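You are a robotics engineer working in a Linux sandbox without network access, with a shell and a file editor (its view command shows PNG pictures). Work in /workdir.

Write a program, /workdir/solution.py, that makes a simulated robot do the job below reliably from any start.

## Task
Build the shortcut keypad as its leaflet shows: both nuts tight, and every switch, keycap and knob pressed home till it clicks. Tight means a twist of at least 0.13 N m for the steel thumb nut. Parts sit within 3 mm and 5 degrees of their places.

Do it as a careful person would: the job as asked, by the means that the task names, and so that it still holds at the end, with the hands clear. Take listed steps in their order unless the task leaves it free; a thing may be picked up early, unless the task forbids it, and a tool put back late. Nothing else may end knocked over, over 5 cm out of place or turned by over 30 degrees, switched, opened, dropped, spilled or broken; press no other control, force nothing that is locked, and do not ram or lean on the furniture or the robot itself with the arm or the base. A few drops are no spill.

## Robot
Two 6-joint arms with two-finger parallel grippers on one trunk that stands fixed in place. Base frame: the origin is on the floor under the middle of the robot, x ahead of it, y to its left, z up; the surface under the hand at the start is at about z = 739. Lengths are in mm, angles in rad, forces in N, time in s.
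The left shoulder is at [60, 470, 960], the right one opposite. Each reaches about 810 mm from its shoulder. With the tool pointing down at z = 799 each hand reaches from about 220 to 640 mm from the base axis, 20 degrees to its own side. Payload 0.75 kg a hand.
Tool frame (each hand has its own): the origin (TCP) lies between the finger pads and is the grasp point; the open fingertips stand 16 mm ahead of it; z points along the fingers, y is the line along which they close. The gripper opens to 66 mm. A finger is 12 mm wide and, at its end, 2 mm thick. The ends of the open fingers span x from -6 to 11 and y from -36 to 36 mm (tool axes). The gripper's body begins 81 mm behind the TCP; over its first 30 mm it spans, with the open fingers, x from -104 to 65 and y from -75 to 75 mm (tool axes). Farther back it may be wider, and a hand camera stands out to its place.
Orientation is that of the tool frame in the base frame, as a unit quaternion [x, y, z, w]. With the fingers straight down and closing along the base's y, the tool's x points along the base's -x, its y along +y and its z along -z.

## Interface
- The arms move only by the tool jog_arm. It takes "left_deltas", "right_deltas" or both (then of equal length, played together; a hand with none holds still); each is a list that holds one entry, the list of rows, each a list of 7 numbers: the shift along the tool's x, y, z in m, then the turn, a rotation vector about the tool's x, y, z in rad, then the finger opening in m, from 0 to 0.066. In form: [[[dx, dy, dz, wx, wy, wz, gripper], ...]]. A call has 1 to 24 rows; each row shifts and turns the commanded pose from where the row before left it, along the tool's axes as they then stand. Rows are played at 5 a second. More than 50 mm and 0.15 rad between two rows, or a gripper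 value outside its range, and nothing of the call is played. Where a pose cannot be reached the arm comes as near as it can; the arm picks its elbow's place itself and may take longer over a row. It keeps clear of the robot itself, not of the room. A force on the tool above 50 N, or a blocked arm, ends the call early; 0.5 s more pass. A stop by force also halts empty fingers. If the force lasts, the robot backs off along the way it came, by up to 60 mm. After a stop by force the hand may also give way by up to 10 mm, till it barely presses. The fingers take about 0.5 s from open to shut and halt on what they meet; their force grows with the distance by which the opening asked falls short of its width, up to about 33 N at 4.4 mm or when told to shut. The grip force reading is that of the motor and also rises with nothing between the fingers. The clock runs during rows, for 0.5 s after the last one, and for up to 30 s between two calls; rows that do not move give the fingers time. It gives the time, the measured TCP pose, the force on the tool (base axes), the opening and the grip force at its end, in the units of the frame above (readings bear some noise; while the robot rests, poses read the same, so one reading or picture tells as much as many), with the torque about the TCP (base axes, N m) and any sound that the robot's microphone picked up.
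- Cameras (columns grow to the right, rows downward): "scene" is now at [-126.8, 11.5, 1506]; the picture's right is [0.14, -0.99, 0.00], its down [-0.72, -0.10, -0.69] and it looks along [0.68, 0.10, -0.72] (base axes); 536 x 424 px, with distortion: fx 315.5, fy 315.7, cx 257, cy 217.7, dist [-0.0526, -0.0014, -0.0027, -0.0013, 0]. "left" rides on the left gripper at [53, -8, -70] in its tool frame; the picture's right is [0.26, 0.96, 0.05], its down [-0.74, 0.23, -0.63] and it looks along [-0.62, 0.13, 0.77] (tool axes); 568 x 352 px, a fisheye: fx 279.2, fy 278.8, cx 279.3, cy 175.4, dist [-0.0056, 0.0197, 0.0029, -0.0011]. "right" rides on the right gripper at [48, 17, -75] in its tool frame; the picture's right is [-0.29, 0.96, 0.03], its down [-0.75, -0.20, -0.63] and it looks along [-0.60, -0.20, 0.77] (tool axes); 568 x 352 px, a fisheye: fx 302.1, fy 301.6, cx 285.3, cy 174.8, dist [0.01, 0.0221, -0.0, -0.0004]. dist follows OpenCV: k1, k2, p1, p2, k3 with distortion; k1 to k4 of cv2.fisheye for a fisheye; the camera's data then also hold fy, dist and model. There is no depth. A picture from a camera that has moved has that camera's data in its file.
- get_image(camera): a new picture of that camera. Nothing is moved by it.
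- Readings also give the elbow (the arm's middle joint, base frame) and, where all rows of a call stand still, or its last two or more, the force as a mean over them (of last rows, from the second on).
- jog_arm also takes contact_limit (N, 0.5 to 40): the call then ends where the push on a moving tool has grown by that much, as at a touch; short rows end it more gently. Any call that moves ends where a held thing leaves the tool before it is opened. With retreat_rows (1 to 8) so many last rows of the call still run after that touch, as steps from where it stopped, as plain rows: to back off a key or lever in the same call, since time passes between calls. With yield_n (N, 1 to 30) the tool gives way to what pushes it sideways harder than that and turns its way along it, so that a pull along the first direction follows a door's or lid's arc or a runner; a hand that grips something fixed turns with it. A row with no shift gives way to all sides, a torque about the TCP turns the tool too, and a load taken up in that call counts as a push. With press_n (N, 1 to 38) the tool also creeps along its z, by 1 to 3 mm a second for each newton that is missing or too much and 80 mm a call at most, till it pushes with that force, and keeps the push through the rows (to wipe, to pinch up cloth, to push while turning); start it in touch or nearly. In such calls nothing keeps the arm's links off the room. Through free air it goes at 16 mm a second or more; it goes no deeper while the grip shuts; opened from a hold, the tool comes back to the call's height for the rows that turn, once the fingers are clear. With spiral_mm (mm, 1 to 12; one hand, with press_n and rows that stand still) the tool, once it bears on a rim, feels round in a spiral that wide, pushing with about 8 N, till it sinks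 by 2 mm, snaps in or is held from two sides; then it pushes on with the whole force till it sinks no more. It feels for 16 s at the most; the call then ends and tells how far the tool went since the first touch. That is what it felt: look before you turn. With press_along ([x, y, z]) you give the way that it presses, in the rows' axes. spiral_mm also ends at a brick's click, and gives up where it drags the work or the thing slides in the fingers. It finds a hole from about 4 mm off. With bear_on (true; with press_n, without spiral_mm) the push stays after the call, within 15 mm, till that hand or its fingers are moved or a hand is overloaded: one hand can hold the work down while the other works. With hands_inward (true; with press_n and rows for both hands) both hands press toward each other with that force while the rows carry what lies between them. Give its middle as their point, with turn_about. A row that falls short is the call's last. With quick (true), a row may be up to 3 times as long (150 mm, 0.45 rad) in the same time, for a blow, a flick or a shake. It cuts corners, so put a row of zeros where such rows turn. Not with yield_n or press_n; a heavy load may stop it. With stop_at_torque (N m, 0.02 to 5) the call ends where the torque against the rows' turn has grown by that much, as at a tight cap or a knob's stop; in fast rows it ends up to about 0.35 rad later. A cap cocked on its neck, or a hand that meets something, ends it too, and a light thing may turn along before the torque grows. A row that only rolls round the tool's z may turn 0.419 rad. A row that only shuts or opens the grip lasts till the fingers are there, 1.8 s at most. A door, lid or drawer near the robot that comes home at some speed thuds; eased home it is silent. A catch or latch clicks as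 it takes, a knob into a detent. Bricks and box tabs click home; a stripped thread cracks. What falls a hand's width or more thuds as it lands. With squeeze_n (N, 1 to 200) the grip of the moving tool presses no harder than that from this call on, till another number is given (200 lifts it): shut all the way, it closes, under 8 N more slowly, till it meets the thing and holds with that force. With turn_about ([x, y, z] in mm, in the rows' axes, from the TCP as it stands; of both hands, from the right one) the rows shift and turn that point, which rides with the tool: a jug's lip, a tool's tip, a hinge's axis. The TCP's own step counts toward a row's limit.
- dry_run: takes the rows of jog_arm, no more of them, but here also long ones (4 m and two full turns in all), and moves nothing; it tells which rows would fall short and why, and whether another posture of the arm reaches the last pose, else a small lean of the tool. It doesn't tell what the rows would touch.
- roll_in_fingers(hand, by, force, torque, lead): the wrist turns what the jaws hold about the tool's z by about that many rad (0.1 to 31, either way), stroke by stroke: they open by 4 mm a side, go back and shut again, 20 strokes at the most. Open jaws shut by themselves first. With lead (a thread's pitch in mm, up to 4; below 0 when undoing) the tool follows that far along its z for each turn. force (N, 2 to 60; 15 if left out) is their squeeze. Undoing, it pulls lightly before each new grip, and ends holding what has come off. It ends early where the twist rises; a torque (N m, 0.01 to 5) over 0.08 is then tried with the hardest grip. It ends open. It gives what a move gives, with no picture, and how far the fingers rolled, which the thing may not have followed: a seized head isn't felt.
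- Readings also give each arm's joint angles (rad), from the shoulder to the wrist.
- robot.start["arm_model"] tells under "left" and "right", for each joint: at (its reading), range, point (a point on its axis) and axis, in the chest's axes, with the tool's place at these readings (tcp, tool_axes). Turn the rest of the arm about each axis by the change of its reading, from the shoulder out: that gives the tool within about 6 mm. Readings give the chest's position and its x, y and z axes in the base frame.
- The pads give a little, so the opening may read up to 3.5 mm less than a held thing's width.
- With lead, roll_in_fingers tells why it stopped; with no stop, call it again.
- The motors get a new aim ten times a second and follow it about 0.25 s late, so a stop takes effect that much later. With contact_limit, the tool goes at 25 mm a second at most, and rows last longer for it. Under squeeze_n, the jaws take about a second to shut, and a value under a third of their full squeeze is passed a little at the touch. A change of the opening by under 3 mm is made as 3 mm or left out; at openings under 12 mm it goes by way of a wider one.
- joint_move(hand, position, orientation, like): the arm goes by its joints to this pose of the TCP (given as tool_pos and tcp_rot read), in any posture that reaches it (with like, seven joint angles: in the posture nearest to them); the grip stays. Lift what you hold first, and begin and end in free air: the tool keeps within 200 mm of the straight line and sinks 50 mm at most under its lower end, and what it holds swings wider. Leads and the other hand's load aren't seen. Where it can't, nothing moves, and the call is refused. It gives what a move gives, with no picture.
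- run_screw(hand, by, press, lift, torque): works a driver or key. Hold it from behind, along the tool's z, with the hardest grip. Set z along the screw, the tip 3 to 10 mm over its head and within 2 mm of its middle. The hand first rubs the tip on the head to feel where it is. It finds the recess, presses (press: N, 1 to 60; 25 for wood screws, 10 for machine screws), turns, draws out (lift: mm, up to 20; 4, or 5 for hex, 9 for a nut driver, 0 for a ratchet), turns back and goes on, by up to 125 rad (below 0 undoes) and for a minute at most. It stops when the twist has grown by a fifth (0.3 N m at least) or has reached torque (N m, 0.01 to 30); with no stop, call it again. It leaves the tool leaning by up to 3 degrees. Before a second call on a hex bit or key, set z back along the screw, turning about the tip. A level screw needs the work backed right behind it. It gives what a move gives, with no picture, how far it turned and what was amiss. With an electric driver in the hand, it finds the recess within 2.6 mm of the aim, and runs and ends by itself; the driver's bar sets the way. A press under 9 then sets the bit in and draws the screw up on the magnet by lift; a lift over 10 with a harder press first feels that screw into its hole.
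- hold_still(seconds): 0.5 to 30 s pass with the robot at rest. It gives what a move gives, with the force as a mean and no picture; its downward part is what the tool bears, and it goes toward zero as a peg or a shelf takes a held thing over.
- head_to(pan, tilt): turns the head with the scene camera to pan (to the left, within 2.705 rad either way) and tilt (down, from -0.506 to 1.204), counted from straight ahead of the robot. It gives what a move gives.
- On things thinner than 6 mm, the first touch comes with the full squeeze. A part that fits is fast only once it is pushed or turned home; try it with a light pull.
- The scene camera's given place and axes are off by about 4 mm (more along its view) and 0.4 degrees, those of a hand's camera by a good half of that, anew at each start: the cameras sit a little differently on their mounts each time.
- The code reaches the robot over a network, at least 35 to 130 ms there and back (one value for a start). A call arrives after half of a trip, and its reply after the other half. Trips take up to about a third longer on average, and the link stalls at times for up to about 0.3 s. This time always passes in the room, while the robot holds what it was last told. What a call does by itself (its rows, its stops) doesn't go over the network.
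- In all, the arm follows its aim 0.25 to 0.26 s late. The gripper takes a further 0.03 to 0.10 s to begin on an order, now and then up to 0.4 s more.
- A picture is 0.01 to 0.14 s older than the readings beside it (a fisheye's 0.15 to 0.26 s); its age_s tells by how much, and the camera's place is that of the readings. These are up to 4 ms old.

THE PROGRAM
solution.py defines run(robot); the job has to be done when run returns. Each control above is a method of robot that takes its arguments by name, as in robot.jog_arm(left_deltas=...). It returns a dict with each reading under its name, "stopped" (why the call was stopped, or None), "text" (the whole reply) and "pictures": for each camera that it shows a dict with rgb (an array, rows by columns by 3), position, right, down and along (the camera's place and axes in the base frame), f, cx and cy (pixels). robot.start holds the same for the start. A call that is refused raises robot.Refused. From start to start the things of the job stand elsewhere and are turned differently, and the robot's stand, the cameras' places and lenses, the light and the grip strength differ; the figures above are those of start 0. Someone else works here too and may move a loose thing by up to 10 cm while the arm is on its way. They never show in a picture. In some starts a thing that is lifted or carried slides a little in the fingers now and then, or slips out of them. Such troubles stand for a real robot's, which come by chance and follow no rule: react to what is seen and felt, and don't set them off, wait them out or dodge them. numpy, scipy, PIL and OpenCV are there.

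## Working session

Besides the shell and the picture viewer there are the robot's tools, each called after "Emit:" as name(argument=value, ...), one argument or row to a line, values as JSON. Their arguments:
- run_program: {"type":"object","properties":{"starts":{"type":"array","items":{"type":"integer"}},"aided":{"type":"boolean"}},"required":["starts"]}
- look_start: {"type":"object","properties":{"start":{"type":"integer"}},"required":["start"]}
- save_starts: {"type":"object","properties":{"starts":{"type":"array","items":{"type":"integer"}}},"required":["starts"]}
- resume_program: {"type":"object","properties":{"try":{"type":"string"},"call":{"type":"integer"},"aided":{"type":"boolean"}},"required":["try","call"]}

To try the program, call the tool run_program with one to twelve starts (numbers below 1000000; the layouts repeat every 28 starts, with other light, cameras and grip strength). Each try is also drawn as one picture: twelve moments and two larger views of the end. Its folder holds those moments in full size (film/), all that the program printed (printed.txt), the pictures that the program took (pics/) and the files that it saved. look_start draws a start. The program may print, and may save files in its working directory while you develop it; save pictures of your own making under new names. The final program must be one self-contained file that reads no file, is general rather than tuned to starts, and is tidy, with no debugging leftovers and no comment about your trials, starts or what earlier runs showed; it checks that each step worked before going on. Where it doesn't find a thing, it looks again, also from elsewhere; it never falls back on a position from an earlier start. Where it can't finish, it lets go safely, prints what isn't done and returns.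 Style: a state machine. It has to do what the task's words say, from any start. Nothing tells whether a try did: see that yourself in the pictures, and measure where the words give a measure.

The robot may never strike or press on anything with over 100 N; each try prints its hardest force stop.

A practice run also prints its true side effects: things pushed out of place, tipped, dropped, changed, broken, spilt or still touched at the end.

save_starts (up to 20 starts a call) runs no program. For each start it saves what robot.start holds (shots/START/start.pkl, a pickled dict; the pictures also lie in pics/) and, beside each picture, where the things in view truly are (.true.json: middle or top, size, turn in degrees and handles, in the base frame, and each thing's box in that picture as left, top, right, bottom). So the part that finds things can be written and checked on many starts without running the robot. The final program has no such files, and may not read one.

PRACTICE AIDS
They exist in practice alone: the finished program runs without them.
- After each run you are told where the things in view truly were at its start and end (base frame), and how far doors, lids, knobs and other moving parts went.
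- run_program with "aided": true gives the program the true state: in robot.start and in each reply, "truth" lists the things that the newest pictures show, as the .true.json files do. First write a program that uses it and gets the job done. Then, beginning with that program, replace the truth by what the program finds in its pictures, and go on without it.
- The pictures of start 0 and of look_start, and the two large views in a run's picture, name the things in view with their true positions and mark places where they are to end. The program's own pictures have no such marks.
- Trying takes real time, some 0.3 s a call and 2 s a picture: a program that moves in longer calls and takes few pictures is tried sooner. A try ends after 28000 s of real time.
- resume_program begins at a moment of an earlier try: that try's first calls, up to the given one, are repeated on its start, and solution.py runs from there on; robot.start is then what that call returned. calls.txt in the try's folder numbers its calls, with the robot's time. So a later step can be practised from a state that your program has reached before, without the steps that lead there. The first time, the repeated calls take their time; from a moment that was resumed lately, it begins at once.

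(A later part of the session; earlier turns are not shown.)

```bash
cd /workdir && cat src/b_arm.py
```

```text
# ---------------------------------------------------------------- estimation

class Estimate:
    """One Kalman filter for the parts' scale, the arms' errors and the things' poses."""

    def __init__(self):
        self.covariance = np.zeros((0, 0))
        self.owners = []
        self.scale = 0.97
        self.block = self.add(self, [0.04])

    def add(self, owner, sigmas):
        self.covariance = block_diag(self.covariance, np.diag(np.square(sigmas)))
        self.owners.append(owner)
        return np.arange(len(self.covariance) - len(sigmas), len(self.covariance))

    def correct(self, change):
        self.scale *= 1 + change[0]

    def loosen(self, block, sigmas, kept=1.0):
        """Keeps only a share of what ties these values to the rest, and adds doubt to them."""
        self.covariance[block] *= kept
        self.covariance[:, block] *= kept
        self.covariance[block, block] += np.square(sigmas)

    def spread(self, jacobian):
        return jacobian @ self.covariance @ jacobian.T

    def update(self, jacobian, missing, before, after):
        """Brings a function of the state to a measured value, as its covariance shrinks from before to after."""
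        gain = np.linalg.solve(before, jacobian @ self.covariance).T
        self.covariance -= gain @ (before - after) @ gain.T
        self.covariance = (self.covariance + self.covariance.T) / 2
        for _ in range(2):
            change = gain @ missing()
            for owner in self.owners:
                owner.correct(change[owner.block])


# ---------------------------------------------------------------- arms

JOINTS = [0, 1, 3, 4, 5, 6]
UPPER_ARM, FOREARM = 305.9, 300.0
WRIST = 200.0          # from the wrist's centre to the TCP
REACH = 594.0          # from the shoulder to the wrist's centre, with the elbow still bent
LOWEST_ELBOW = 53.0    # over the shoulder, near the end of that joint
ROLL = 2.5             # how far the last joint is turned either way
WIDE = 66.0
PINCH = np.array([3.8, 0.0, 15.7])     # midway between the fingertips, in the tool's frame


class Trouble(Exception):
    """A step did not work out; the state machine decides how to go on."""


class Chain:
    """The kinematics of one arm."""

    def __init__(self, model, chest):
        self.zero = np.array(model["at"])[JOINTS]
        self.limits = (np.array(model["range"])[JOINTS] + [0.005, -0.005]).T
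        self.points = np.array(model["point"])[JOINTS] + chest
        self.axes = unit(np.array(model["axis"])[JOINTS])
        self.tool = pose(Rotation.from_matrix(np.array(model["tool_axes"]).T).as_matrix(), model["tcp"] + chest)
        self.shoulder = self.points[1]
        self.sign = np.sign(self.shoulder[1])
        self.reach = REACH

    def forward(self, joints):
        """The tool's pose and its Jacobian."""
        turn, shift = np.eye(3), np.zeros(3)
        axes, points = np.empty((6, 3)), np.empty((6, 3))
        for i in range(6):
            axes[i], points[i] = turn @ self.axes[i], turn @ self.points[i] + shift
            turn = turn @ rot(self.axes[i] * (joints[i] - self.zero[i]))
            shift = points[i] - turn @ self.points[i]
        tool = pose(turn, shift) @ self.tool
        return tool, np.vstack([np.cross(axes, tool[:3, 3] - points).T, axes.T])

    def solve(self, target, joints):
        """The joint angles for a pose, starting from the given ones."""
        weights = np.array([1, 1, 1, WRIST, WRIST, WRIST])
        for _ in range(40):
            tool, jacobian = self.forward(joints)
            error = weights * np.r_[target[:3, 3] - tool[:3, 3], rotvec(target[:3, :3] @ tool[:3, :3].T)]
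            if np.abs(error).max() < 0.01:
                break
            jacobian = jacobian * weights[:, None]
            step = np.linalg.solve(jacobian.T @ jacobian + 4 * np.eye(6), jacobian.T @ error)
            joints = joints + step * min(1.0, 0.4 / np.abs(step).max())
        return joints

    def to_wrist(self, tool):
        return tool[:3, 3] - WRIST * tool[:3, 2] - self.shoulder

    def unfold(self, tool):
        """A pose's swing from straight down, the bearing of its wrist, and its yaw counted from that bearing."""
        swing, bearing = swing_between(-UP, tool[:3, 2]), heading(self.to_wrist(tool))
        return swing, bearing, wrap(heading(-rot(-swing) @ tool[:3, 0]) - bearing)

    def between(self, start, end, step, ease=False):
        """Poses along the straight line, turning the way round that the wrist allows."""
        ends = []
        for tool in (start, end):
            swing, bearing, roll = self.unfold(tool)
            ends.append(np.r_[tool[:3, 3], swing, bearing + roll])
        change = ends[1] - ends[0]
        length, left, stride = max(norm(change[:3]), 250 * norm(change[3:]), 1e-6), [0.0], 1.5 if ease else step
        while left[-1] + 1.2 * min(stride, step) < length:
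            left.append(left[-1] + min(stride, step))
            stride *= 2.4
        return [pose(rot(at[3:6]) @ hand(at[6]), at[:3]) for at in ends[1] - np.outer(left[::-1], change / length)]

    def pulled_in(self, tool):
        """The pose, shifted level toward the shoulder if it is too far out."""
        wrist = self.to_wrist(tool)
        excess = norm(wrist[:2]) - np.sqrt((self.reach + 3) ** 2 - wrist[2] ** 2)
        return shifted(tool, -unit(wrist * [1, 1, 0]) * max(excess, 0))

    def strain(self, tool):
        """How awkward a pose is for the arm: 0 at ease, infinite out of reach."""
        wrist = self.to_wrist(tool)
        length, bearing = norm(wrist), heading(wrist)
        if length > self.reach or norm(wrist[:2]) < 150 or abs(bearing) > 1.7:
            return np.inf
        dip = np.arccos((FOREARM ** 2 + length ** 2 - UPPER_ARM ** 2) / (2 * FOREARM * length)) - np.arcsin(wrist[2] / length)
        elbow = wrist[2] + FOREARM * np.sin(dip) - LOWEST_ELBOW
        on_forearm = (rot_z(bearing) @ rot([0, dip, 0])).T @ tool[:3, :3]
        twist, roll = heading(-on_forearm[:0:-1, 2]), heading(-on_forearm[0])
        if not 0.35 < np.arccos(on_forearm[0, 2]) < 2.05 or abs(twist) > 1.4 or abs(roll) > 2.8 or elbow < 0:
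            return np.inf
        return (max(0.0, length + 45 - self.reach) / 60) ** 2 + 0.02 * abs(roll) + max(0.0, 0.4 - elbow / 30)


class Arm:
    """One arm, steered by its true pose. Its joints stick, so the command has to lead them by their slack."""

    SLACK = np.array([2.6, 5.1, 4.2, 1.3, 3.1, 2.4]) * 1e-3
    DROOP = np.array([0.0, 27.6, 9.7, 75.0, 41.0, 0.0]) * 1e-3
    STIFFNESS = np.array([43, 265, 380, 110, 170, 40]) * 1e3       # N mm a radian
    TRIMMING = [1, 3, 4, 5]        # the joints that make small corrections
    FOLDING = np.array([0, -0.5, 1, 0, -0.5, 0])       # how they go with the elbow when the wrist comes nearer
    OFFSET, SAG, DRIFT, MOUNT = np.arange(24).reshape(4, 6)
    DOUBT = np.r_[np.array([20, 20, 20, 50, 35, 45, 0, 10, 6, 45, 22, 0, 0.6, 0.6, 0.8, 1.5, 1.2, 1.2]) * 1e-3,
                  2.0, 2.0, 3.0, 0.004, 0.004, 0.004]

    def __init__(self, robot, side, estimate):
        self.robot, self.side, self.estimate = robot, side, estimate
        self.chain = Chain(robot.start["arm_model"][side], np.round(robot.start["chest position"]))
        self.errors = np.zeros(24)
        self.block = estimate.add(self, self.DOUBT)
        self.clicked, self.partner = False, None
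        self.note(robot.start)
        self.bracket = inverse(self.read_pose) @ camera_pose(robot.start["pictures"][side])
        self.believe(self.joints - 0.75 * self.droop(self.joints))
        self.last_seen_from = self.joints
        self.opening = WIDE

    def correct(self, change):
        self.errors = self.errors + change
        self.chain.reach = REACH - 60 * self.errors[2]

    def note(self, reply):
        side = self.side
        self.reply = reply
        self.read_pose = pose(Rotation.from_quat(reply[side + "_tcp_rot"]).as_matrix(), reply[side + "_tool_pos"])
        self.joints = self.chain.solve(self.read_pose, np.array(reply[side + "_joint angles"])[JOINTS])
        self.gap = reply[side + "_finger_gap"]
        self.twist = -self.read_pose[:3, 2] @ reply[side + "_torque"]
        self.force = norm(reply[side + "_contact_force"])
        self.clicked |= any(sound in str(reply.get("heard")) for sound in ("snap", "click"))

    def note_picture(self, picture):
        """The small errors that depend on the posture fade as the arm moves on."""
        self.joints = self.chain.solve(camera_pose(picture) @ inverse(self.bracket), self.joints)
        kept = np.exp(-0.005 - norm(self.joints - self.last_seen_from) / 0.8)
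        self.errors[self.DRIFT] *= kept
        self.estimate.loosen(self.block[self.DRIFT], self.DOUBT[self.DRIFT] * np.sqrt(1 - kept ** 2), kept)
        self.last_seen_from = self.joints

    def levers(self, joints):
        """How much the hand's weight bears on each joint."""
        tool, motion = self.chain.forward(joints)
        return -(motion[2] - 0.74 * WRIST * np.cross(motion[3:].T, tool[:3, 2])[:, 2]) / 500

    def joint_error(self, joints):
        return self.errors[self.OFFSET] + self.errors[self.DRIFT] + self.errors[self.SAG] * self.levers(joints)

    def true_forward(self, joints):
        return self.chain.forward(joints + self.joint_error(joints))

    @property
    def tool(self):
        return self.true_forward(self.joints)[0]

    @property
    def mount(self):
        return self.bracket @ small_pose(self.errors[self.MOUNT])

    def droop(self, joints):
        return self.DROOP * self.levers(joints)

    def aim_for(self, joints, lead):
        """The aim that draws the joints to these angles; lead is 1 or -1 for a joint that has to move that way."""
        droop = self.droop(joints)
        return joints - droop + np.clip(lead, -1, 1) * (self.SLACK + 0.56 * np.abs(droop))

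    def believe(self, aim, learning=0.2):
        """The robot doesn't tell its commanded pose; this sets where it is taken to be."""
        self.aim, self.learning = aim.clip(*self.chain.limits), learning
        self.command = self.chain.forward(self.aim)[0]

    def rows_to(self, aim, opening):
        """The rows that bring the command to these joint angles."""
        moves, aim = aim is not self.aim, aim.clip(*self.chain.limits)
        step = pose_vector(inverse(self.command) @ self.chain.forward(aim)[0]) * moves
        if norm(step[:3]) > 48 or norm(step[3:]) > 0.145:
            return self.rows_to((self.aim + aim) / 2, opening) + self.rows_to(aim, opening)
        step = np.r_[step[:3].round(1), step[3:].round(4)]
        self.command, self.aim, self.opening = self.command @ small_pose(step), aim, float(np.clip(opening, 0, WIDE))
        return [[*(step[:3] / 1000).tolist(), *step[3:].tolist(), self.opening / 1000]]

    def jog(self, rows, partner_rows=None, squeeze=200):
        """After a stop, or where a row fell short, the robot has set its command anew."""
        moving = {self: rows, self.partner: partner_rows}
        try:
            reply = self.robot.jog_arm(**{arm.side + "_deltas": [own] for arm, own in moving.items() if own}, squeeze_n=squeeze)
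        except self.robot.Refused as refusal:
            reply = {**self.reply, "stopped": str(refusal)}
        for arm, own in moving.items():
            arm.note(reply)
            if reply["stopped"] or own and "out of reach" in reply["text"]:
                arm.believe(arm.joints - 0.5 * arm.droop(arm.joints), 1.0)
        if reply["stopped"]:
            raise Trouble(f"the {self.side} arm was stopped: {reply['stopped']}")

    def play(self, aims, opening=None):
        opening, aims = self.opening if opening is None else opening, list(aims)
        while aims:
            rows = []
            while aims and len(rows) <= 20:
                rows += self.rows_to(aims.pop(0), opening)
            self.jog(rows)

    @property
    def roll_left(self):
        """How far the tool can still roll clockwise."""
        return ROLL + self.chain.sign * self.joints[5]

    def roll(self, angle):
        """Rolls the tool about its z, which the last joint does alone."""
        count = max(1, int(np.ceil(abs(angle) / 0.41)))
        turn = round(angle / count, 4)
        self.believe(self.chain.solve(self.command @ pose(rot_z(count * turn)),
                                      self.aim - np.eye(6)[5] * self.chain.sign * count * turn), self.learning)
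        self.jog([[0, 0, 0, 0, 0, turn, self.opening / 1000]] * count)

    def aims_along(self, tools):
        """The aims that lead the tool through these poses, and the joint angles that it should end at."""
        joints, aims, lead = self.joints, [], np.zeros(6)
        for tool in tools:
            true = self.chain.solve(self.chain.pulled_in(tool), joints + self.joint_error(joints))
            last, joints = joints, true - self.joint_error(true)
            lead = np.clip(lead + (joints - last) / 0.002, -1, 1)
            aims.append(self.aim_for(joints, lead))
        return aims + aims[-1:], joints

    def move(self, *targets, step=30.0, opening=None, free=True):
        """Goes through the poses on straight lines. In free air, what the joints end up short by is learnt."""
        aims, joints = self.aims_along(tool for start, end in zip((self.tool, *targets), targets)
                                       for tool in self.chain.between(start, end, step, end is targets[-1]))
        self.play(aims, opening)
        if free:
            self.believe(self.aim + self.learning * np.clip(self.joints - joints, -0.03, 0.03))

    def miss(self, target, point):
        """How far a point of the tool is from where the target pose has it, and the turn about z that is missing."""
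        tool = self.tool
        return np.r_[apply(target, point) - apply(tool, point), rotvec(target[:3, :3] @ tool[:3, :3].T)[2]]

    def motion(self, point):
        """The Jacobian of a point of the tool."""
        tool, motion = self.true_forward(self.joints)
        motion[:3] += np.cross(motion[3:].T, tool[:3, :3] @ point).T
        return motion

    def trim(self, point):
        """The joint steps that make up for each part of a miss."""
        steps = np.zeros((6, 4))
        steps[self.TRIMMING] = np.linalg.inv(self.motion(point)[[0, 1, 2, 5]][:, self.TRIMMING])
        return steps

    def settle(self, target, point=PINCH, aside=0.7, height=1.0, tries=6, across=np.inf):
        """Trims the pose with as few joints as will do. Across is the line along which the fingers close."""
        for _ in range(tries):
            if norm(swing_between(self.tool[:3, 2], target[:3, 2])) > 0.03:
                self.move(target, step=6)
            miss = self.miss(target, point)
            if norm(miss[:2]) < aside and abs(miss[2]) < height and abs(miss[:2] @ target[:2, 1]) < across:
                return True
            miss[2] *= abs(miss[2]) > 0.7 * height
            step = self.trim(point) @ miss
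            step[1] *= miss[2] != 0
            wanted = self.joints + step
            self.play([self.aim_for(wanted, step / [1, 5e-4, 1, 2e-3, 2e-3, 2e-3])] * 2)
            error = self.joints - wanted
            self.believe(self.aim + 0.3 * error * (np.abs(step) > 5e-4) + error[2] * self.FOLDING)
        return False

    def bearing_down(self, target, point, force):
        """The aim with which a point of the tool, at its place in the target pose, pushes straight down."""
        joints = self.joints + self.trim(point) @ self.miss(target, point)
        torques = -self.motion(point)[2] * force
        return self.aim_for(joints, torques / 200) + torques / self.STIFFNESS

    def press(self, point, *forces):
        self.play([self.bearing_down(self.tool, point, force) for force in (*forces, forces[-1])])

    def peck(self, target, point, lift):
        """Lifts a point of the tool over its place in the target pose and lets it sink through there, barely pushing."""
        joints = self.joints + self.trim(point) @ self.miss(raised(target, lift), point)
        above = self.aim_for(joints, (joints - self.joints) / 0.002)
        heights = [*np.arange(lift - 1, -3, -1.0), -3, -3]
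        self.play([above, above] + [self.bearing_down(raised(target, z), point, 0.5 + 0.5 * (z < -1.5)) for z in heights])

    def feel_about(self, target, point, depth, zigzag, sweep, roll=0.0):
        """Bears lightly on a rim and moves the wrist to and fro, so that a point of the tool finds its hole."""
        trim = self.trim(point)
        joints = self.joints + trim @ self.miss(target, point)
        middle = self.aim_for(joints, np.eye(6)[1]) + [0, -trim[1, 2] * depth, 0.001 * depth, 0, 0, 0]
        strokes = [middle + [0, 0, 0, sweep * along, zigzag * (-1) ** i, roll * along]
                   for i, along in enumerate(np.linspace(-1, 1, 9))]
        self.play([*np.repeat([middle, *strokes], 2, 0), middle])

    def rub(self, point, tools, force):
        """Goes through the poses while a point of the tool pushes down."""
        self.play(self.aims_along(tools)[0] - self.motion(point)[2] * force / self.STIFFNESS)

    def rock(self, point, tilt, force):
        """Leans the tool all round on a point of it, while that pushes down."""
        start = self.tool
        swings = [tilt * np.clip(3.5 - abs(angle - 3.5), 0, 0.7) / 0.7 * rot_z(1.15 * angle)[0] for angle in np.arange(0, 7.1, 0.35)]
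        tools = [placed(rot(swing) @ start[:3, :3], point, apply(start, point)) for swing in swings]
        self.rub(point, [tool for tool in tools if self.chain.strain(tool) < np.inf or tool is tools[-1]], force)

    def grip(self, opening):
        self.play([self.aim], opening)
        return self.gap

    def release(self):
        """Eases the grip before it opens, or the pads would flick a light thing over."""
        opening = self.gap + 7
        self.jog(self.rows_to(self.aim, self.opening) * 2, squeeze=1)
        self.jog(self.rows_to(self.aim, opening), squeeze=1)


def camera_pose(picture):
    axes = np.stack([picture["right"], picture["down"], picture["along"]], 1)
    return pose(Rotation.from_matrix(axes).as_matrix(), picture["position"])
```

```bash
cd /workdir && cat src/g_cell.py
```

```text
# ---------------------------------------------------------------- the robot at its bench

class Cell:
    """The robot, what it knows of its workplace, and how it gets about there."""

    CRUISE = 72.0      # the fingertips' height over the bench on their way
    NUDGE = np.array([0.5, 0.5, 0.0, 0.0, 0.0, 0.005])          # what a touch may do to the keypad
    SLIP = np.array([0.3, 0.3, 0.3, 0.015, 0.015, 0.012])       # and to a thing in the fingers

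    def __init__(self, robot):
        self.robot = robot
        self.estimate = Estimate()
        self.arms = [Arm(robot, side, self.estimate) for side in ("left", "right")]
        self.arms[1].partner, self.arms[0].partner = self.arms
        self.room = Room()
        self.keypad = Thing(base_shape(), pose(), self.estimate, np.ones(6))
        self.boards = {kind: Thing(kind.shape, pose(), self.estimate, np.ones(6)) for kind in BOARDS}
        self.part = Thing(None, pose(), self.estimate, np.ones(6))
        self.palettes, self.sightings, self.surveys = {}, [], 0
        self.blocked = []       # poses that a hand could not get down to
        self.misses = []        # places where a hand found nothing to take

    # getting about

    def nearest_arm(self, point):
        return min(self.arms, key=lambda arm: norm(point - arm.chain.shoulder))

    def blocked_near(self, tool):
        return sum(norm(pose_vector(inverse(other) @ tool) / [15, 15, 15, 0.5, 0.5, 0.5]) < 1 for other in self.blocked)

    def cruising(self, arm, tool):
        return arm.chain.pulled_in(raised(tool, max(0.0, self.room.bench + self.CRUISE - apply(tool, PINCH)[2])))

    def go(self, arm, target, **options):
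        """Goes up, across and down, by way of the open middle of the bench where the straight way is too tight."""
        start, end, hull = self.cruising(arm, arm.tool), self.cruising(arm, target), hand_points(WIDE)
        out, back = (arm.chain.pulled_in(shifted(tool, [np.clip(tool[0, 3], 320, 440) - tool[0, 3], 0, 0]))
                     for tool in (start, end))

        def along(route):
            return [tool for leg in zip([start] + route, route) for tool in arm.chain.between(*leg, 25)]

        route = min(([end], [out, end], [back, end], [out, back, end]),
                    key=lambda route: sum(self.room.intrusion(apply(tool, hull), 25) ** 2 for tool in along(route)[:-1]))
        for board in self.boards.values():
            if board.holder is arm:     # it is kept level
                route = [pose(rot(swing_between((tool @ board.frame)[:3, 2], UP)) @ tool[:3, :3], tool[:3, 3]) for tool in along(route)]
        arm.move(start, *route, target, **options)

    def park(self, arm):
        home = pose(hand(0.0), [320, arm.chain.sign * 440, 900])
        if norm(arm.tool[:3, 3] - home[:3, 3]) > 60:
            self.go(arm, home, step=40) if self.room.bench else arm.move(home, step=40)

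    def travel(self, arm, target, **options):
        self.park(arm.partner)
        self.go(arm, target, **options)

    # looking

    def look(self, arm):
        picture = self.robot.get_image(camera=arm.side)["pictures"][arm.side]
        arm.note_picture(picture)
        view = View(picture, arm)
        for sections in (FINGERTIP, FINGER_SHANK, FINGER_ROOT):
            for points in np.split(finger_pair(arm.gap, sections).points, 2):
                view.cover(apply(inverse(arm.mount), points))
        return view

    def view_of(self, point, distance, turn=0.0, lean=-0.1, slant=0.3, arm=None):
        """Looks at a point through the clear part of the picture, with the hand about as turned and leant as asked."""
        options, hull = [], hand_points(WIDE)
        arm = arm or self.nearest_arm(point)
        eye, bearing = arm.mount[:3, 3], heading(point - arm.chain.shoulder)
        for yaw, more, farther in itertools.product(spaced(2.0, 0.4), np.arange(-0.4, 0.9, 0.08), (0.0, 0.4, 0.8)):
            ray = unit(np.array([-np.tan(slant + farther / 2), eye[1] / (eye[2] - PINCH[2]), 1]))
            tool = placed(hand(bearing + turn + yaw, lean + more), eye + distance * (1 + farther) * ray, point)
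            strain = arm.chain.strain(tool)
            if strain < np.inf:
                cost = 0.3 * strain + abs(more) + 0.2 * abs(yaw) + 2 * farther + self.room.intrusion(apply(tool, hull), 25) / 10
                options.append((cost + 2 * sum(self.room.hides(point, apply(tool, eye), margin) for margin in (0, 8)), tool))
        if not options:
            raise Trouble("a place is too far off to look at")
        self.travel(arm, self.cruising(arm, cheapest(options)[1]), opening=WIDE, step=35)
        return self.look(arm)

    def look_from_above(self):
        """Finds the big things with the head's camera, and with their help the errors of the arms."""
        for arm in self.arms:
            self.park(arm)
        self.robot.head_to(pan=0.0, tilt=0.9)
        picture = self.robot.get_image(camera="scene")["pictures"]["scene"]
        for thing, frame in zip((self.boards[CIRCUIT_BOARD], self.keypad, self.boards[PLATE]), find_boards(picture)):
            tilt = 1e-4 if thing is self.keypad else 0.05
            thing.relocate(frame, [12, 10, 10, tilt, tilt, 0.05])
        self.room.bench = BENCH
        self.room.note_leaflet(*find_leaflet(picture, BENCH))
        for arm in self.arms:
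            self.calibrate(arm)
        self.room.note_leaflet(*find_leaflet(picture, self.room.bench))

    def calibrate(self, arm):
        """Looks at a board and at the base with the wrist bent many ways, which shows the errors of the joints."""
        board = min(self.boards.values(), key=lambda thing: norm(thing.pose[:3, 3] - arm.chain.shoulder))
        poses = ((board, 0, 0, 0), (board, 0.9, 0, 0.4), (board, 2.2, 0.3, 0), (board, 1.2, -0.3, 0), (board, -1.2, 0, -0.4),
                 (board, -2.3, 0.1, 0.3), (self.keypad, -0.7, 0.2, 0), (self.keypad, 0.7, 0.3, 0))
        views = []
        for thing, roll, lean, side in poses:
            point = thing.pose[:3, 3]
            turn = rot_z(heading(point - arm.chain.shoulder)) @ rot([side, -lean, 0]) @ hand(roll)
            tool = self.cruising(arm, placed(turn, [-30, 0, 120], point))
            while self.room.intrusion(apply(tool, hand_points(WIDE)), 35) > 0 and tool[0, 3] > 400:
                tool = shifted(tool, [-10, 0, 0])
            if arm.chain.strain(shifted(tool, -10 * unit(arm.chain.to_wrist(tool)))) < np.inf:
                self.travel(arm, tool, step=35)
                views.append(self.look(arm))
                self.track_big_things(views[-1])
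        self.find_fingertips(View({**views[-1].lens, "rgb": np.mean([view.lens["rgb"] for view in views], 0)}, arm))

    def find_fingertips(self, view):
        """Sees where the fingertips are, in the mean of a hand's pictures: there nothing else has edges."""
        tips = finger_pair(view.arm.gap, FINGERTIP).outline_from(view.arm.mount[:3, 3], FINGERTIP[0][0] + 0.5)
        if not Thing(tips, pose(), self.estimate, [0.15, 0.15, 0.3, 0.002, 0.002, 0.002], view.arm, False).track(view):
            raise Trouble("a camera does not show its fingertips")

    def track_big_things(self, view):
        for thing in sorted((self.keypad, *self.boards.values()), key=lambda thing: norm(thing.in_camera(view)[:3, 3])):
            if norm(thing.in_camera(view)[:3, 3]) < 380:
                if thing.lead < 0.8:
                    thing.face_likelier_way(view)
                thing.track(view)
        self.room.bench = self.keypad.frame[2, 3] - FEET

    def read_leaflet(self, arm):
        """Reads the keys' colours off the leaflet."""
        room = self.room
        for bearing in (0.0, -0.3 * arm.chain.sign, 0.2 * arm.chain.sign):
            guess = room.leaflet @ pose(position=DRAWING_PLACE * room.leaflet_width)
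            view = self.view_of(guess[:3, 3], 230, bearing - heading(guess[:3, 3] - arm.chain.shoulder), 0.2, 0.75, arm)
            _, (fit,) = follow([view], drawing_shape(), guess, DRAWING_SCALE * room.leaflet_width, 80, spaced(0.06, 0.03),
                               [5, 5, 15, 0.03, 0.03, 0.03], sizes=1 + spaced(0.12, 0.03))
            if fit.support > 0.45 and fit.in_view > 0.9:
                self.palettes[arm] = Palette(view, fit.pose)
                return view
        raise Trouble("the leaflet can't be read")

    def survey(self, thorough):
        """Looks the bench over for parts, each time from other places; if thorough, also for tipped ones and on the keypad."""
        room, views, number = self.room, [], self.surveys
        aside, turn = ([0, 0], [25, 50], [-25, -50])[number % 3], (0.0, 0.8, -0.8, 1.6)[number % 4]
        self.surveys += 1
        for row, y in enumerate((-360, -180, 0, 180, 360)):
            for x in (250, 350, 450, 550, 660)[::(-1) ** row]:
                views.append(self.view_of(np.array([x + aside[0], y + aside[1], room.bench]), 240, turn))
                self.track_big_things(views[-1])
            if row % 2 and views[-1].arm not in self.palettes:
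                views.append(self.read_leaflet(views[-1].arm))
        if number == 0:
            room.place_leaflet(views)
            room.place_modem(views)
        spots = [np.r_[spot, room.bench] for spot in room.map(views)]
        spots = [spot for spot in spots if self.is_open(spot)]
        if thorough and not self.boards:
            spots += [self.keypad.at(x, y, PLATE_TOP)[:3, 3] for x in spaced(96, 24) for y in spaced(20, 20)]
        found = [self.sighting(views, spot, thorough) for spot in spots]
        earlier, self.sightings = [sighting for sighting in self.sightings if sighting.doubt < 1.05], []
        for sighting in sorted(found + earlier, key=lambda sighting: sighting.doubt + 0.7 * (sighting in earlier)):
            if sighting.doubt < 1.6 and not any(other.is_at(sighting.position) for other in self.sightings):
                self.sightings.append(sighting)

    def sighting(self, views, spot, any_lie, closely=False):
        views = [view for view in views if not self.room.hides(spot, view.camera[:3, 3])] or views
        return Sighting(views, spot, self.estimate.scale, self.palettes, any_lie, closely)

    def covers(self, thing, spot):
        return (np.abs(apply(inverse(thing.pose), spot)[:2]) < self.estimate.scale * np.array([112, 28])).all()

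    def is_open(self, spot):
        """Whether a loose part can lie there in the open."""
        covered = any(self.covers(thing, spot) for thing in (self.keypad, *self.boards.values()))
        near = norm(spot - self.nearest_arm(spot).chain.shoulder) < 790 and abs(spot[1]) < 520
        return near and not covered and self.room.intrusion(spot[None] + 9 * UP, -10) == 0

    def inspect(self, position):
        """Takes a close look at what lies there, from above and from two sides."""
        lowest, highest = (SWITCH.home, KEYCAP.rim) if self.covers(self.keypad, position) else (0, 3)
        spot = np.r_[position[:2], np.clip(position[2], self.room.bench + lowest, self.room.bench + highest)]
        views = [self.view_of(spot + 8 * UP, 160, turn, lean) for turn, lean in ((-1.1, 0.25), (0.0, -0.2), (1.1, 0.25))]
        sighting = self.sighting(views, spot, True, True)
        self.forget(position)
        self.forget(sighting.position)
        self.sightings.append(sighting)
        return sighting

    def forget(self, position):
        self.sightings = [sighting for sighting in self.sightings if not sighting.is_at(position)]

    def locate(self, thing):
        """Finds the keypad or a board again: someone may have moved it, or it may have slipped and lean on something."""
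        guesses, doubt = [thing.pose], np.array([35, 35, 0.3, 1e-4, 1e-4, 0.3])
        if thing is not self.keypad:
            rest = level([*thing.pose[:2, 3], self.room.bench + 12], yaw_of(thing.pose))
            guesses, doubt = [rest @ pose(rot([tilt, 0, 0])) for tilt in spaced(0.25, 0.25)], doubt + [0, 0, 12, 0.12, 0.06, 0]
        for turn in (0.0, 0.8, -0.8):
            view = self.view_of(guesses[0][:3, 3], 260, turn)
            if not turn and thing.watch(view, self.NUDGE):
                return
            if thing.seek(view, guesses, doubt):
                thing.watch(self.view_of(thing.pose[:3, 3], 220, turn + 0.7), self.NUDGE)
                return
        thing.relocate(guesses[0], self.NUDGE + 1e-4)
        raise Trouble("a big part is not to be found")

    def look_at_work(self, arm, held=None, keypad=True):
        """Sees how the held thing sits in the fingers, and where the keypad is."""
        view = self.look(arm)
        if held is self.part and held.last_seen:
            held.watch_for_slip(view, self.SLIP)
        elif held:
            held.watch(view, self.SLIP, support=0.4, in_view=0.15)
        if held:
            view.cover(apply(held.in_camera(view), held.shape.points))
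        if keypad and not self.keypad.watch(view, self.NUDGE, support=0.4, in_view=0.05):
            raise Trouble("the keypad is not where it was")
        return view

    def outline(self, frame, margin, height=0.0):
        return apply(frame, oblong(236 * self.estimate.scale + 2 * margin, 68 * self.estimate.scale + 2 * margin, height))
```

```bash
cd /workdir && cat src/f_world.py
```

```text
# ---------------------------------------------------------------- colours and loose parts

class Palette:
    """The keys' colours on the leaflet, from left to right, as one camera sees them."""

    def __init__(self, view, drawing):
        def patch(x, y, half):
            return np.median(view.flatten(drawing @ pose(position=[x, y, 0]), half, 1.3)[0], (0, 1))

        self.paper = patch(0, -48, (70, 4))
        self.keys = np.array([self.tint(patch(*at, (3, 3))) for at in KEYS])

    def tint(self, colour):
        """What each channel lacks to the strongest one, weighted by how little the light changes that."""
        balanced = colour / self.paper
        return (balanced.max() - balanced) / max(balanced.max(), 0.4) * [2.5, 3.5, 1.8]


class Match:
    """How well a kind of part, lying in one way, fits the pictures of a spot."""

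    def __init__(self, views, weights, guess, scale, lie, yaws, radius=14):
        self.lie = lie
        frame, self.fits = follow(views, lie.shape, guess, scale, radius, yaws, [4, 4, 3.5, 0.003, 0.003, 0.15])
        self.frame = triangulated(frame, views, self.fits, lie.shape.points.mean(0), scale)
        self.score = np.average([fit.support - self.wrong_end(view, fit) for view, fit in zip(views, self.fits)], weights=weights)
        self.score = self.score * (1.2 if lie.kind is SWITCH else 1) - 0.07 * (lie.tip > 0) - 0.08 * (tilt_of(guess) > 0.01)

    def wrong_end(self, view, fit):
        """A knob's ends differ only by the bore: the cost of seeing it where it should not be, or the other way round."""
        if self.lie.kind is not KNOB:
            return 0.0
        frame = fit.pose @ self.lie.pose
        facing = unit(inverse(frame)[:3, 3] - KNOB.height / 2 * UP)[2]
        bore, face = (view.colours(view.pixels(apply(frame, circle(size, KNOB.height * (facing > 0))))[None]).sum(-1).min()
                      for size in (3, 10))
        return 0.4 * abs(facing) * abs(np.clip(5 * (0.95 - (bore + 1) / (face + 1)), 0, 1) - (facing < 0))

    def leaning(self, views, weights, scale):
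        """The best match if the part may also lean on something."""
        best = self
        for step in (0.4, 0.25, 0.15, 0.08):
            middle = self.lie.shape.points.mean(0) * scale
            guesses = [best.frame @ placed(rot(step * turn[:3, 0]), middle, middle) for turn in turned(pose(), 4)]
            best = max([best] + [Match(views, weights, guess, scale, self.lie, spaced(0.15, 0.15), 4) for guess in guesses],
                       key=lambda match: match.score)
        return best

    def unexplained(self, views, weights, spot, scale):
        return np.average([np.log(unexplained(view, self.lie.shape, fit.pose, apply(inverse(view.camera), spot) / scale))
                           for view, fit in zip(views, self.fits)], weights=weights)

    def note_colour(self, views, weights, palettes):
        """Notes how little this looks like the part for each of its kind's places. A colour that doesn't show may be any."""
        kind = self.lie.kind
        distances, brightness, worth = [[0.5] * len(kind.places)], [0 if kind is KNOB else 150], [0.02 * sum(weights)]
        painted = kind.shape.points[kind.shape.points[:, 2] >= 8 * (kind is SWITCH)]
        inner = 0.35 * painted.mean(0) + 0.65 * painted
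        for view, fit, weight in zip(views, self.fits, weights):
            frame, palette = fit.pose @ self.lie.pose, palettes[view.arm]
            shown = ~(SWITCH_FOOT.hides(inner, inverse(frame)[:3, 3]) & (kind is SWITCH))
            if shown.sum() > 3:
                colours = view.colours(view.pixels(apply(frame, inner[shown]))[None])[0]
                colour = np.median(colours[np.argsort(colours.sum(1))[:len(colours) // 2]], 0)      # highlights are clipped
                tint = palette.tint(colour)
                distances.append(norm(palette.keys - tint) if kind in COLOURED else [0.6 * norm(tint)] * len(kind.places))
                brightness.append(colour.max())
                worth.append(weight * shown.mean())
        off_colour = np.average(distances, 0, worth * np.clip(260 - np.array(brightness), 5, 35))
        darkness = np.clip((85 - np.average(brightness, weights=worth)) / 35, 0, 1)
        self.unlike = 2 * (0.8 - self.score) + off_colour + 0.7 * abs(darkness - (kind is KNOB))


class Sighting:
    """Something that may be a loose part, with its best match of each kind."""

    def __init__(self, views, spot, scale, palettes, any_lie, closely):
        ball = np.vstack([circle(30, 0, corners=6), circle(30, 18, corners=6)]) + spot

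        def worth(view):
            camera = view.camera
            clear = view.share_shown(inverse(camera), ball)
            return (clear + 0.01) ** 4 * (camera[2, 3] - spot[2]) / norm(camera[:3, 3] - spot) ** 2

        views = sorted(views, key=worth, reverse=True)[:3]
        weights = [worth(view) ** 2 for view in views]
        matches = [Match(views, weights, pose(position=spot + UP), scale, lie, yaws)
                   for kind in SMALL_PARTS for lie in kind.lies if any_lie or not lie.tip for yaws in lie.yaw_ranges]
        if closely:
            likely = max(match.score for match in matches) - 0.15
            matches += [match.leaning(views, weights, scale) for match in matches if not match.lie.tip or match.score > likely]
        matches = list(dict.fromkeys(matches))
        middle = max(matches, key=lambda match: match.score).frame[:3, 3] + 7 * UP
        left = np.array([match.unexplained(views, weights, middle, scale) for match in matches])
        for match, own in zip(matches, left):
            if match.lie.kind is NUT:       # steel mirrors its surroundings
                match.score -= 0.1 * (own - left.min())
            else:
                match.score -= 0.15 * (own - left.min()) + 0.12 * (own + 2.3)
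        self.matches = {match.lie.kind: match for match in sorted(matches, key=lambda match: match.score)}
        for match in self.matches.values():
            match.score -= 1.5 * max(0.0, 0.42 - match.score) * closely     # from near by a real part fits better than that
            match.note_colour(views, weights, palettes)
        self.best = min(self.matches.values(), key=lambda match: match.unlike.min())
        self.position, self.doubt = self.best.frame[:3, 3], self.best.unlike.min()

    def is_at(self, position):
        return norm((self.position - position)[:2]) < 10

    def unlike(self, step):
        """How little this looks like the part that a step needs."""
        return 1.5 * self.matches[step.kind].unlike[step.number] - 0.5 * self.doubt


# ---------------------------------------------------------------- the room

class Room:
    """What the hands must keep clear of: the leaflet, the robot's body and all that stands on the bench."""

    CELL, MIDDLE, HALF = 1.25, np.array([490.0, 0.0]), np.array([260, 440])

    def __init__(self):
        self.bench = self.leaflet = self.leaflet_width = self.modem = None
        self.cluttered = np.ones(2 * self.HALF[::-1] + 1, np.float32)
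        self.clutter_height = self.known_height = 0 * self.cluttered

    def note_leaflet(self, frame, width):
        self.leaflet, self.leaflet_width = frame, width
        self.modem = level([*frame[:2, 3], self.bench], yaw_of(frame)) @ pose(position=MODEM_PLACE)

    def place_leaflet(self, views):
        """Finds more nearly where the leaflet stands, by its paper having more blue than what shows beside it."""
        foot, cameras = level([*self.leaflet[:2, 3], self.bench], yaw_of(self.leaflet)), [inverse(view.camera) for view in views]

        def sheet(x, y, yaw, wider):
            return foot @ level([x, y, LEAFLET_FOOT], yaw) @ pose(rot([LEAFLET_SLOPE, 0, 0])), self.leaflet_width + wider

        def mismatch(change):
            (frame, width), contrast = sheet(*change), 0.0
            rims = [[(x * width, inset, 0) for x in spaced(0.48, 0.04)]
                    + [(side * (width / 2 - inset), y, 0) for side in (-1, 1) for y in range(5, 100, 10)] for inset in (-2, 2)]
            for view, camera in zip(views, cameras):
                pixels = view.pixels(apply(camera @ frame, np.array(rims)))
                outside, inside = view.colours(pixels)[..., 2]
                contrast += np.tanh((inside - outside) / 60) @ view.shows(pixels).min(0)
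            return -contrast

        limits = [(-25, 25), (-25, 25), (-0.05, 0.05), (-15, 8)]
        self.note_leaflet(*sheet(*differential_evolution(mismatch, limits, seed=0, maxiter=30, polish=False).x))

    def place_modem(self, views):
        shape = solid(*(oblong(*MODEM_SIZE[:2], z) for z in (0, MODEM_SIZE[2])), step=4)
        best = sorted(views, key=lambda view: -view.share_shown(inverse(view.camera) @ self.modem, shape.points))[:6]
        self.modem, _ = follow(best, shape, self.modem, 1.0, 50, spaced(0.06, 0.03), [10, 10, 2, 0.003, 0.003, 0.03], 2.0)

    def cells(self, points):
        return np.clip(np.round((points[..., :2] - self.MIDDLE) / self.CELL).astype(np.int32) + self.HALF, 0, 2 * self.HALF)

    def grid(self):
        rows, columns = np.indices(self.cluttered.shape, np.float32)
        return (np.dstack([columns, rows]) - self.HALF) * self.CELL + self.MIDDLE

    def disc(self, diameter):
        return cv2.getStructuringElement(cv2.MORPH_ELLIPSE, (int(diameter / self.CELL) | 1,) * 2)

    def paint(self, layer, points, value):
        return cv2.fillConvexPoly(layer, cv2.convexHull(self.cells(points).astype(np.int32)), value)

    def shade(self, eye):
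        """The outline of what the leaflet hides from there, half way up a small part."""
        rise = 0.9 * (eye[2] - self.bench)
        rays = apply(self.leaflet, oblong(self.leaflet_width, rise, 0, y=rise / 2)) - eye
        return (eye + rays * (self.bench + 9 - eye[2]) / rays[:, 2:])[:, :2].astype(np.float32)

    def hides(self, spot, eye, margin=0.0):
        return cv2.pointPolygonTest(self.shade(eye), spot[:2].tolist(), True) > -margin

    def map(self, views):
        """Notes where the bench is bare wood, and gives the spots where edges run all ways, as they do on a small part."""
        grid, plane = self.grid(), pose(position=[*self.MIDDLE, self.bench + 9])
        middle = (np.abs(grid - self.MIDDLE) < [150, 250]).all(-1)
        weight, bare, busy = 0.002, 0.0, 0.0

        def laid_flat(view):
            camera = view.camera
            image, clear = view.flatten(inverse(camera) @ plane, self.HALF, self.CELL)
            height = camera[2, 3] - self.bench
            nearness = 200 * height / (height ** 2 + ((grid - camera[:2, 3]) ** 2).sum(-1))
            return image, self.paint(cv2.erode(clear, np.ones((17, 17))), self.shade(camera[:3, 3]), 0) * nearness ** 5

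        for arm in {view.arm for view in views}:
            own = [view for view in views if view.arm is arm]
            wood = np.median(np.vstack([image[middle & (worth > 0.05)][::20] for image, worth in map(laid_flat, own)]), 0)
            for image, worth in map(laid_flat, own):
                xx, yy, xy = gradient_products(image)
                edgy = np.dstack([xx + yy, xx - yy, 2 * xy]) / (xx + yy + 8.0 ** 2)[..., None]
                around = cv2.GaussianBlur(edgy, (0, 0), 6 / self.CELL)
                ratio = np.log((image + 10) / (wood + 10))
                shade = ratio.mean(-1)
                wooden = (norm(ratio - shade[..., None]) < 0.22) & (shade > -0.7)
                bare = bare + worth * (wooden & (cv2.GaussianBlur(edgy[..., 0], (0, 0), 1.5) < 0.45))
                busy, weight = busy + worth * (around[..., 0] - norm(around[..., 1:])), weight + worth
        self.cluttered = np.clip(1.4 - 2 * bare / weight, 0, 1).astype(np.float32)
        busy = cv2.GaussianBlur(busy / weight, (0, 0), 2)
        return grid[(busy == cv2.dilate(busy, np.ones((13, 13)))) & (busy > 0.24)]

    def discount(self, outlines):
        """Takes known things out of the clutter. Of the rest, what is broad is taken to be tall."""
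        for outline in outlines:
            self.paint(self.cluttered, outline, 0)
        self.cluttered = cv2.morphologyEx(self.cluttered, cv2.MORPH_OPEN, self.disc(4))
        broad = cv2.morphologyEx((self.cluttered > 0.5).astype(np.uint8), cv2.MORPH_OPEN, self.disc(40))
        self.clutter_height = 18 + 32 * cv2.dilate(broad, self.disc(16))

    def taken_up(self, outlines):
        """The cells at the clutter as it is now, or in one of these outlines."""
        layer = cv2.dilate((self.cluttered > 0.5).astype(np.uint8), self.disc(14))
        for outline in outlines:
            self.paint(layer, outline, 1)
        return layer

    def set_known(self, outlines):
        self.known_height = 0 * self.cluttered
        for outline in sorted(outlines, key=lambda points: points[:, 2].mean()):
            self.paint(self.known_height, outline, outline[:, 2].mean() - self.bench)

    def intrusion(self, points, margin=10.0):
        """How deep the points go into the margins round the leaflet, the wall behind it, the modem and the robot's body."""
        x, y, z = apply(inverse(self.leaflet), points).T
        leaflet = np.minimum.reduce([self.leaflet_width / 2 - np.abs(x), LEAFLET_HEIGHT * self.leaflet_width - y, -z])
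        wall = y * np.cos(LEAFLET_SLOPE) - z * np.sin(LEAFLET_SLOPE) - LEAFLET_DEPTH * self.leaflet_width
        modem = (MODEM_SIZE * [0.5, 0.5, 1] - np.abs(apply(inverse(self.modem), points))).min(1)
        body = np.minimum(190 - points[:, 0], 848 - points[:, 2])
        return max(0.0, leaflet.max() + margin, wall.max() + margin, 2 * modem.max() + margin, body.max() + min(margin, 10))

    def hindrance(self, tool, hull):
        """The cost of having a hand with this hull at that pose."""
        points = apply(tool, hull)
        cells, height = tuple(self.cells(points).T[::-1]), points[:, 2] - self.bench
        doubtful = (self.cluttered[cells] * np.clip(self.clutter_height[cells] - height, 0, 10)).mean()
        certain = np.clip(self.known_height[cells] - height, 0, self.known_height[cells])
        too_low = (-1.5 - 0.1 * hull[:, 2] - height).max(initial=0)
        fixtures = (self.intrusion(points) / 10) ** 2 + 0.6 * self.intrusion(points[hull[:, 2] > 0], 3)
        return 0.3 * doubtful + 0.1 * norm(certain) + too_low + fixtures

    def free_spots(self, giver, taker, kept_free=None, count=3):
        """Spots on bare wood, far from all else, that one arm reaches and the other reaches with ease."""
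        free = ((self.cluttered < 0.4) & (self.known_height == 0)).astype(np.uint8)
        if kept_free is not None:
            self.paint(free, kept_free, 0)
        grid, spots = self.grid(), []
        cost = (30 / np.clip(self.CELL * cv2.distanceTransform(free, cv2.DIST_L2, 3), 1, 55)) ** 3
        cost += np.clip(300 - grid[..., 0], 0, None) / 100      # nearer the robot the bench ends
        for arm, leeway in ((giver, 150), (taker, 25)):
            distance = norm(grid - arm.chain.shoulder[:2])
            cost += np.clip(np.abs(distance - 440) - 120, 0, None) / leeway + np.abs(grid[..., 0] - 390) / 1500
        for _ in range(count):
            spots.append(np.r_[grid.reshape(-1, 2)[cost.argmin()], self.bench])
            cost[norm(grid - spots[-1][:2]) < 20] = np.inf
        return spots
```

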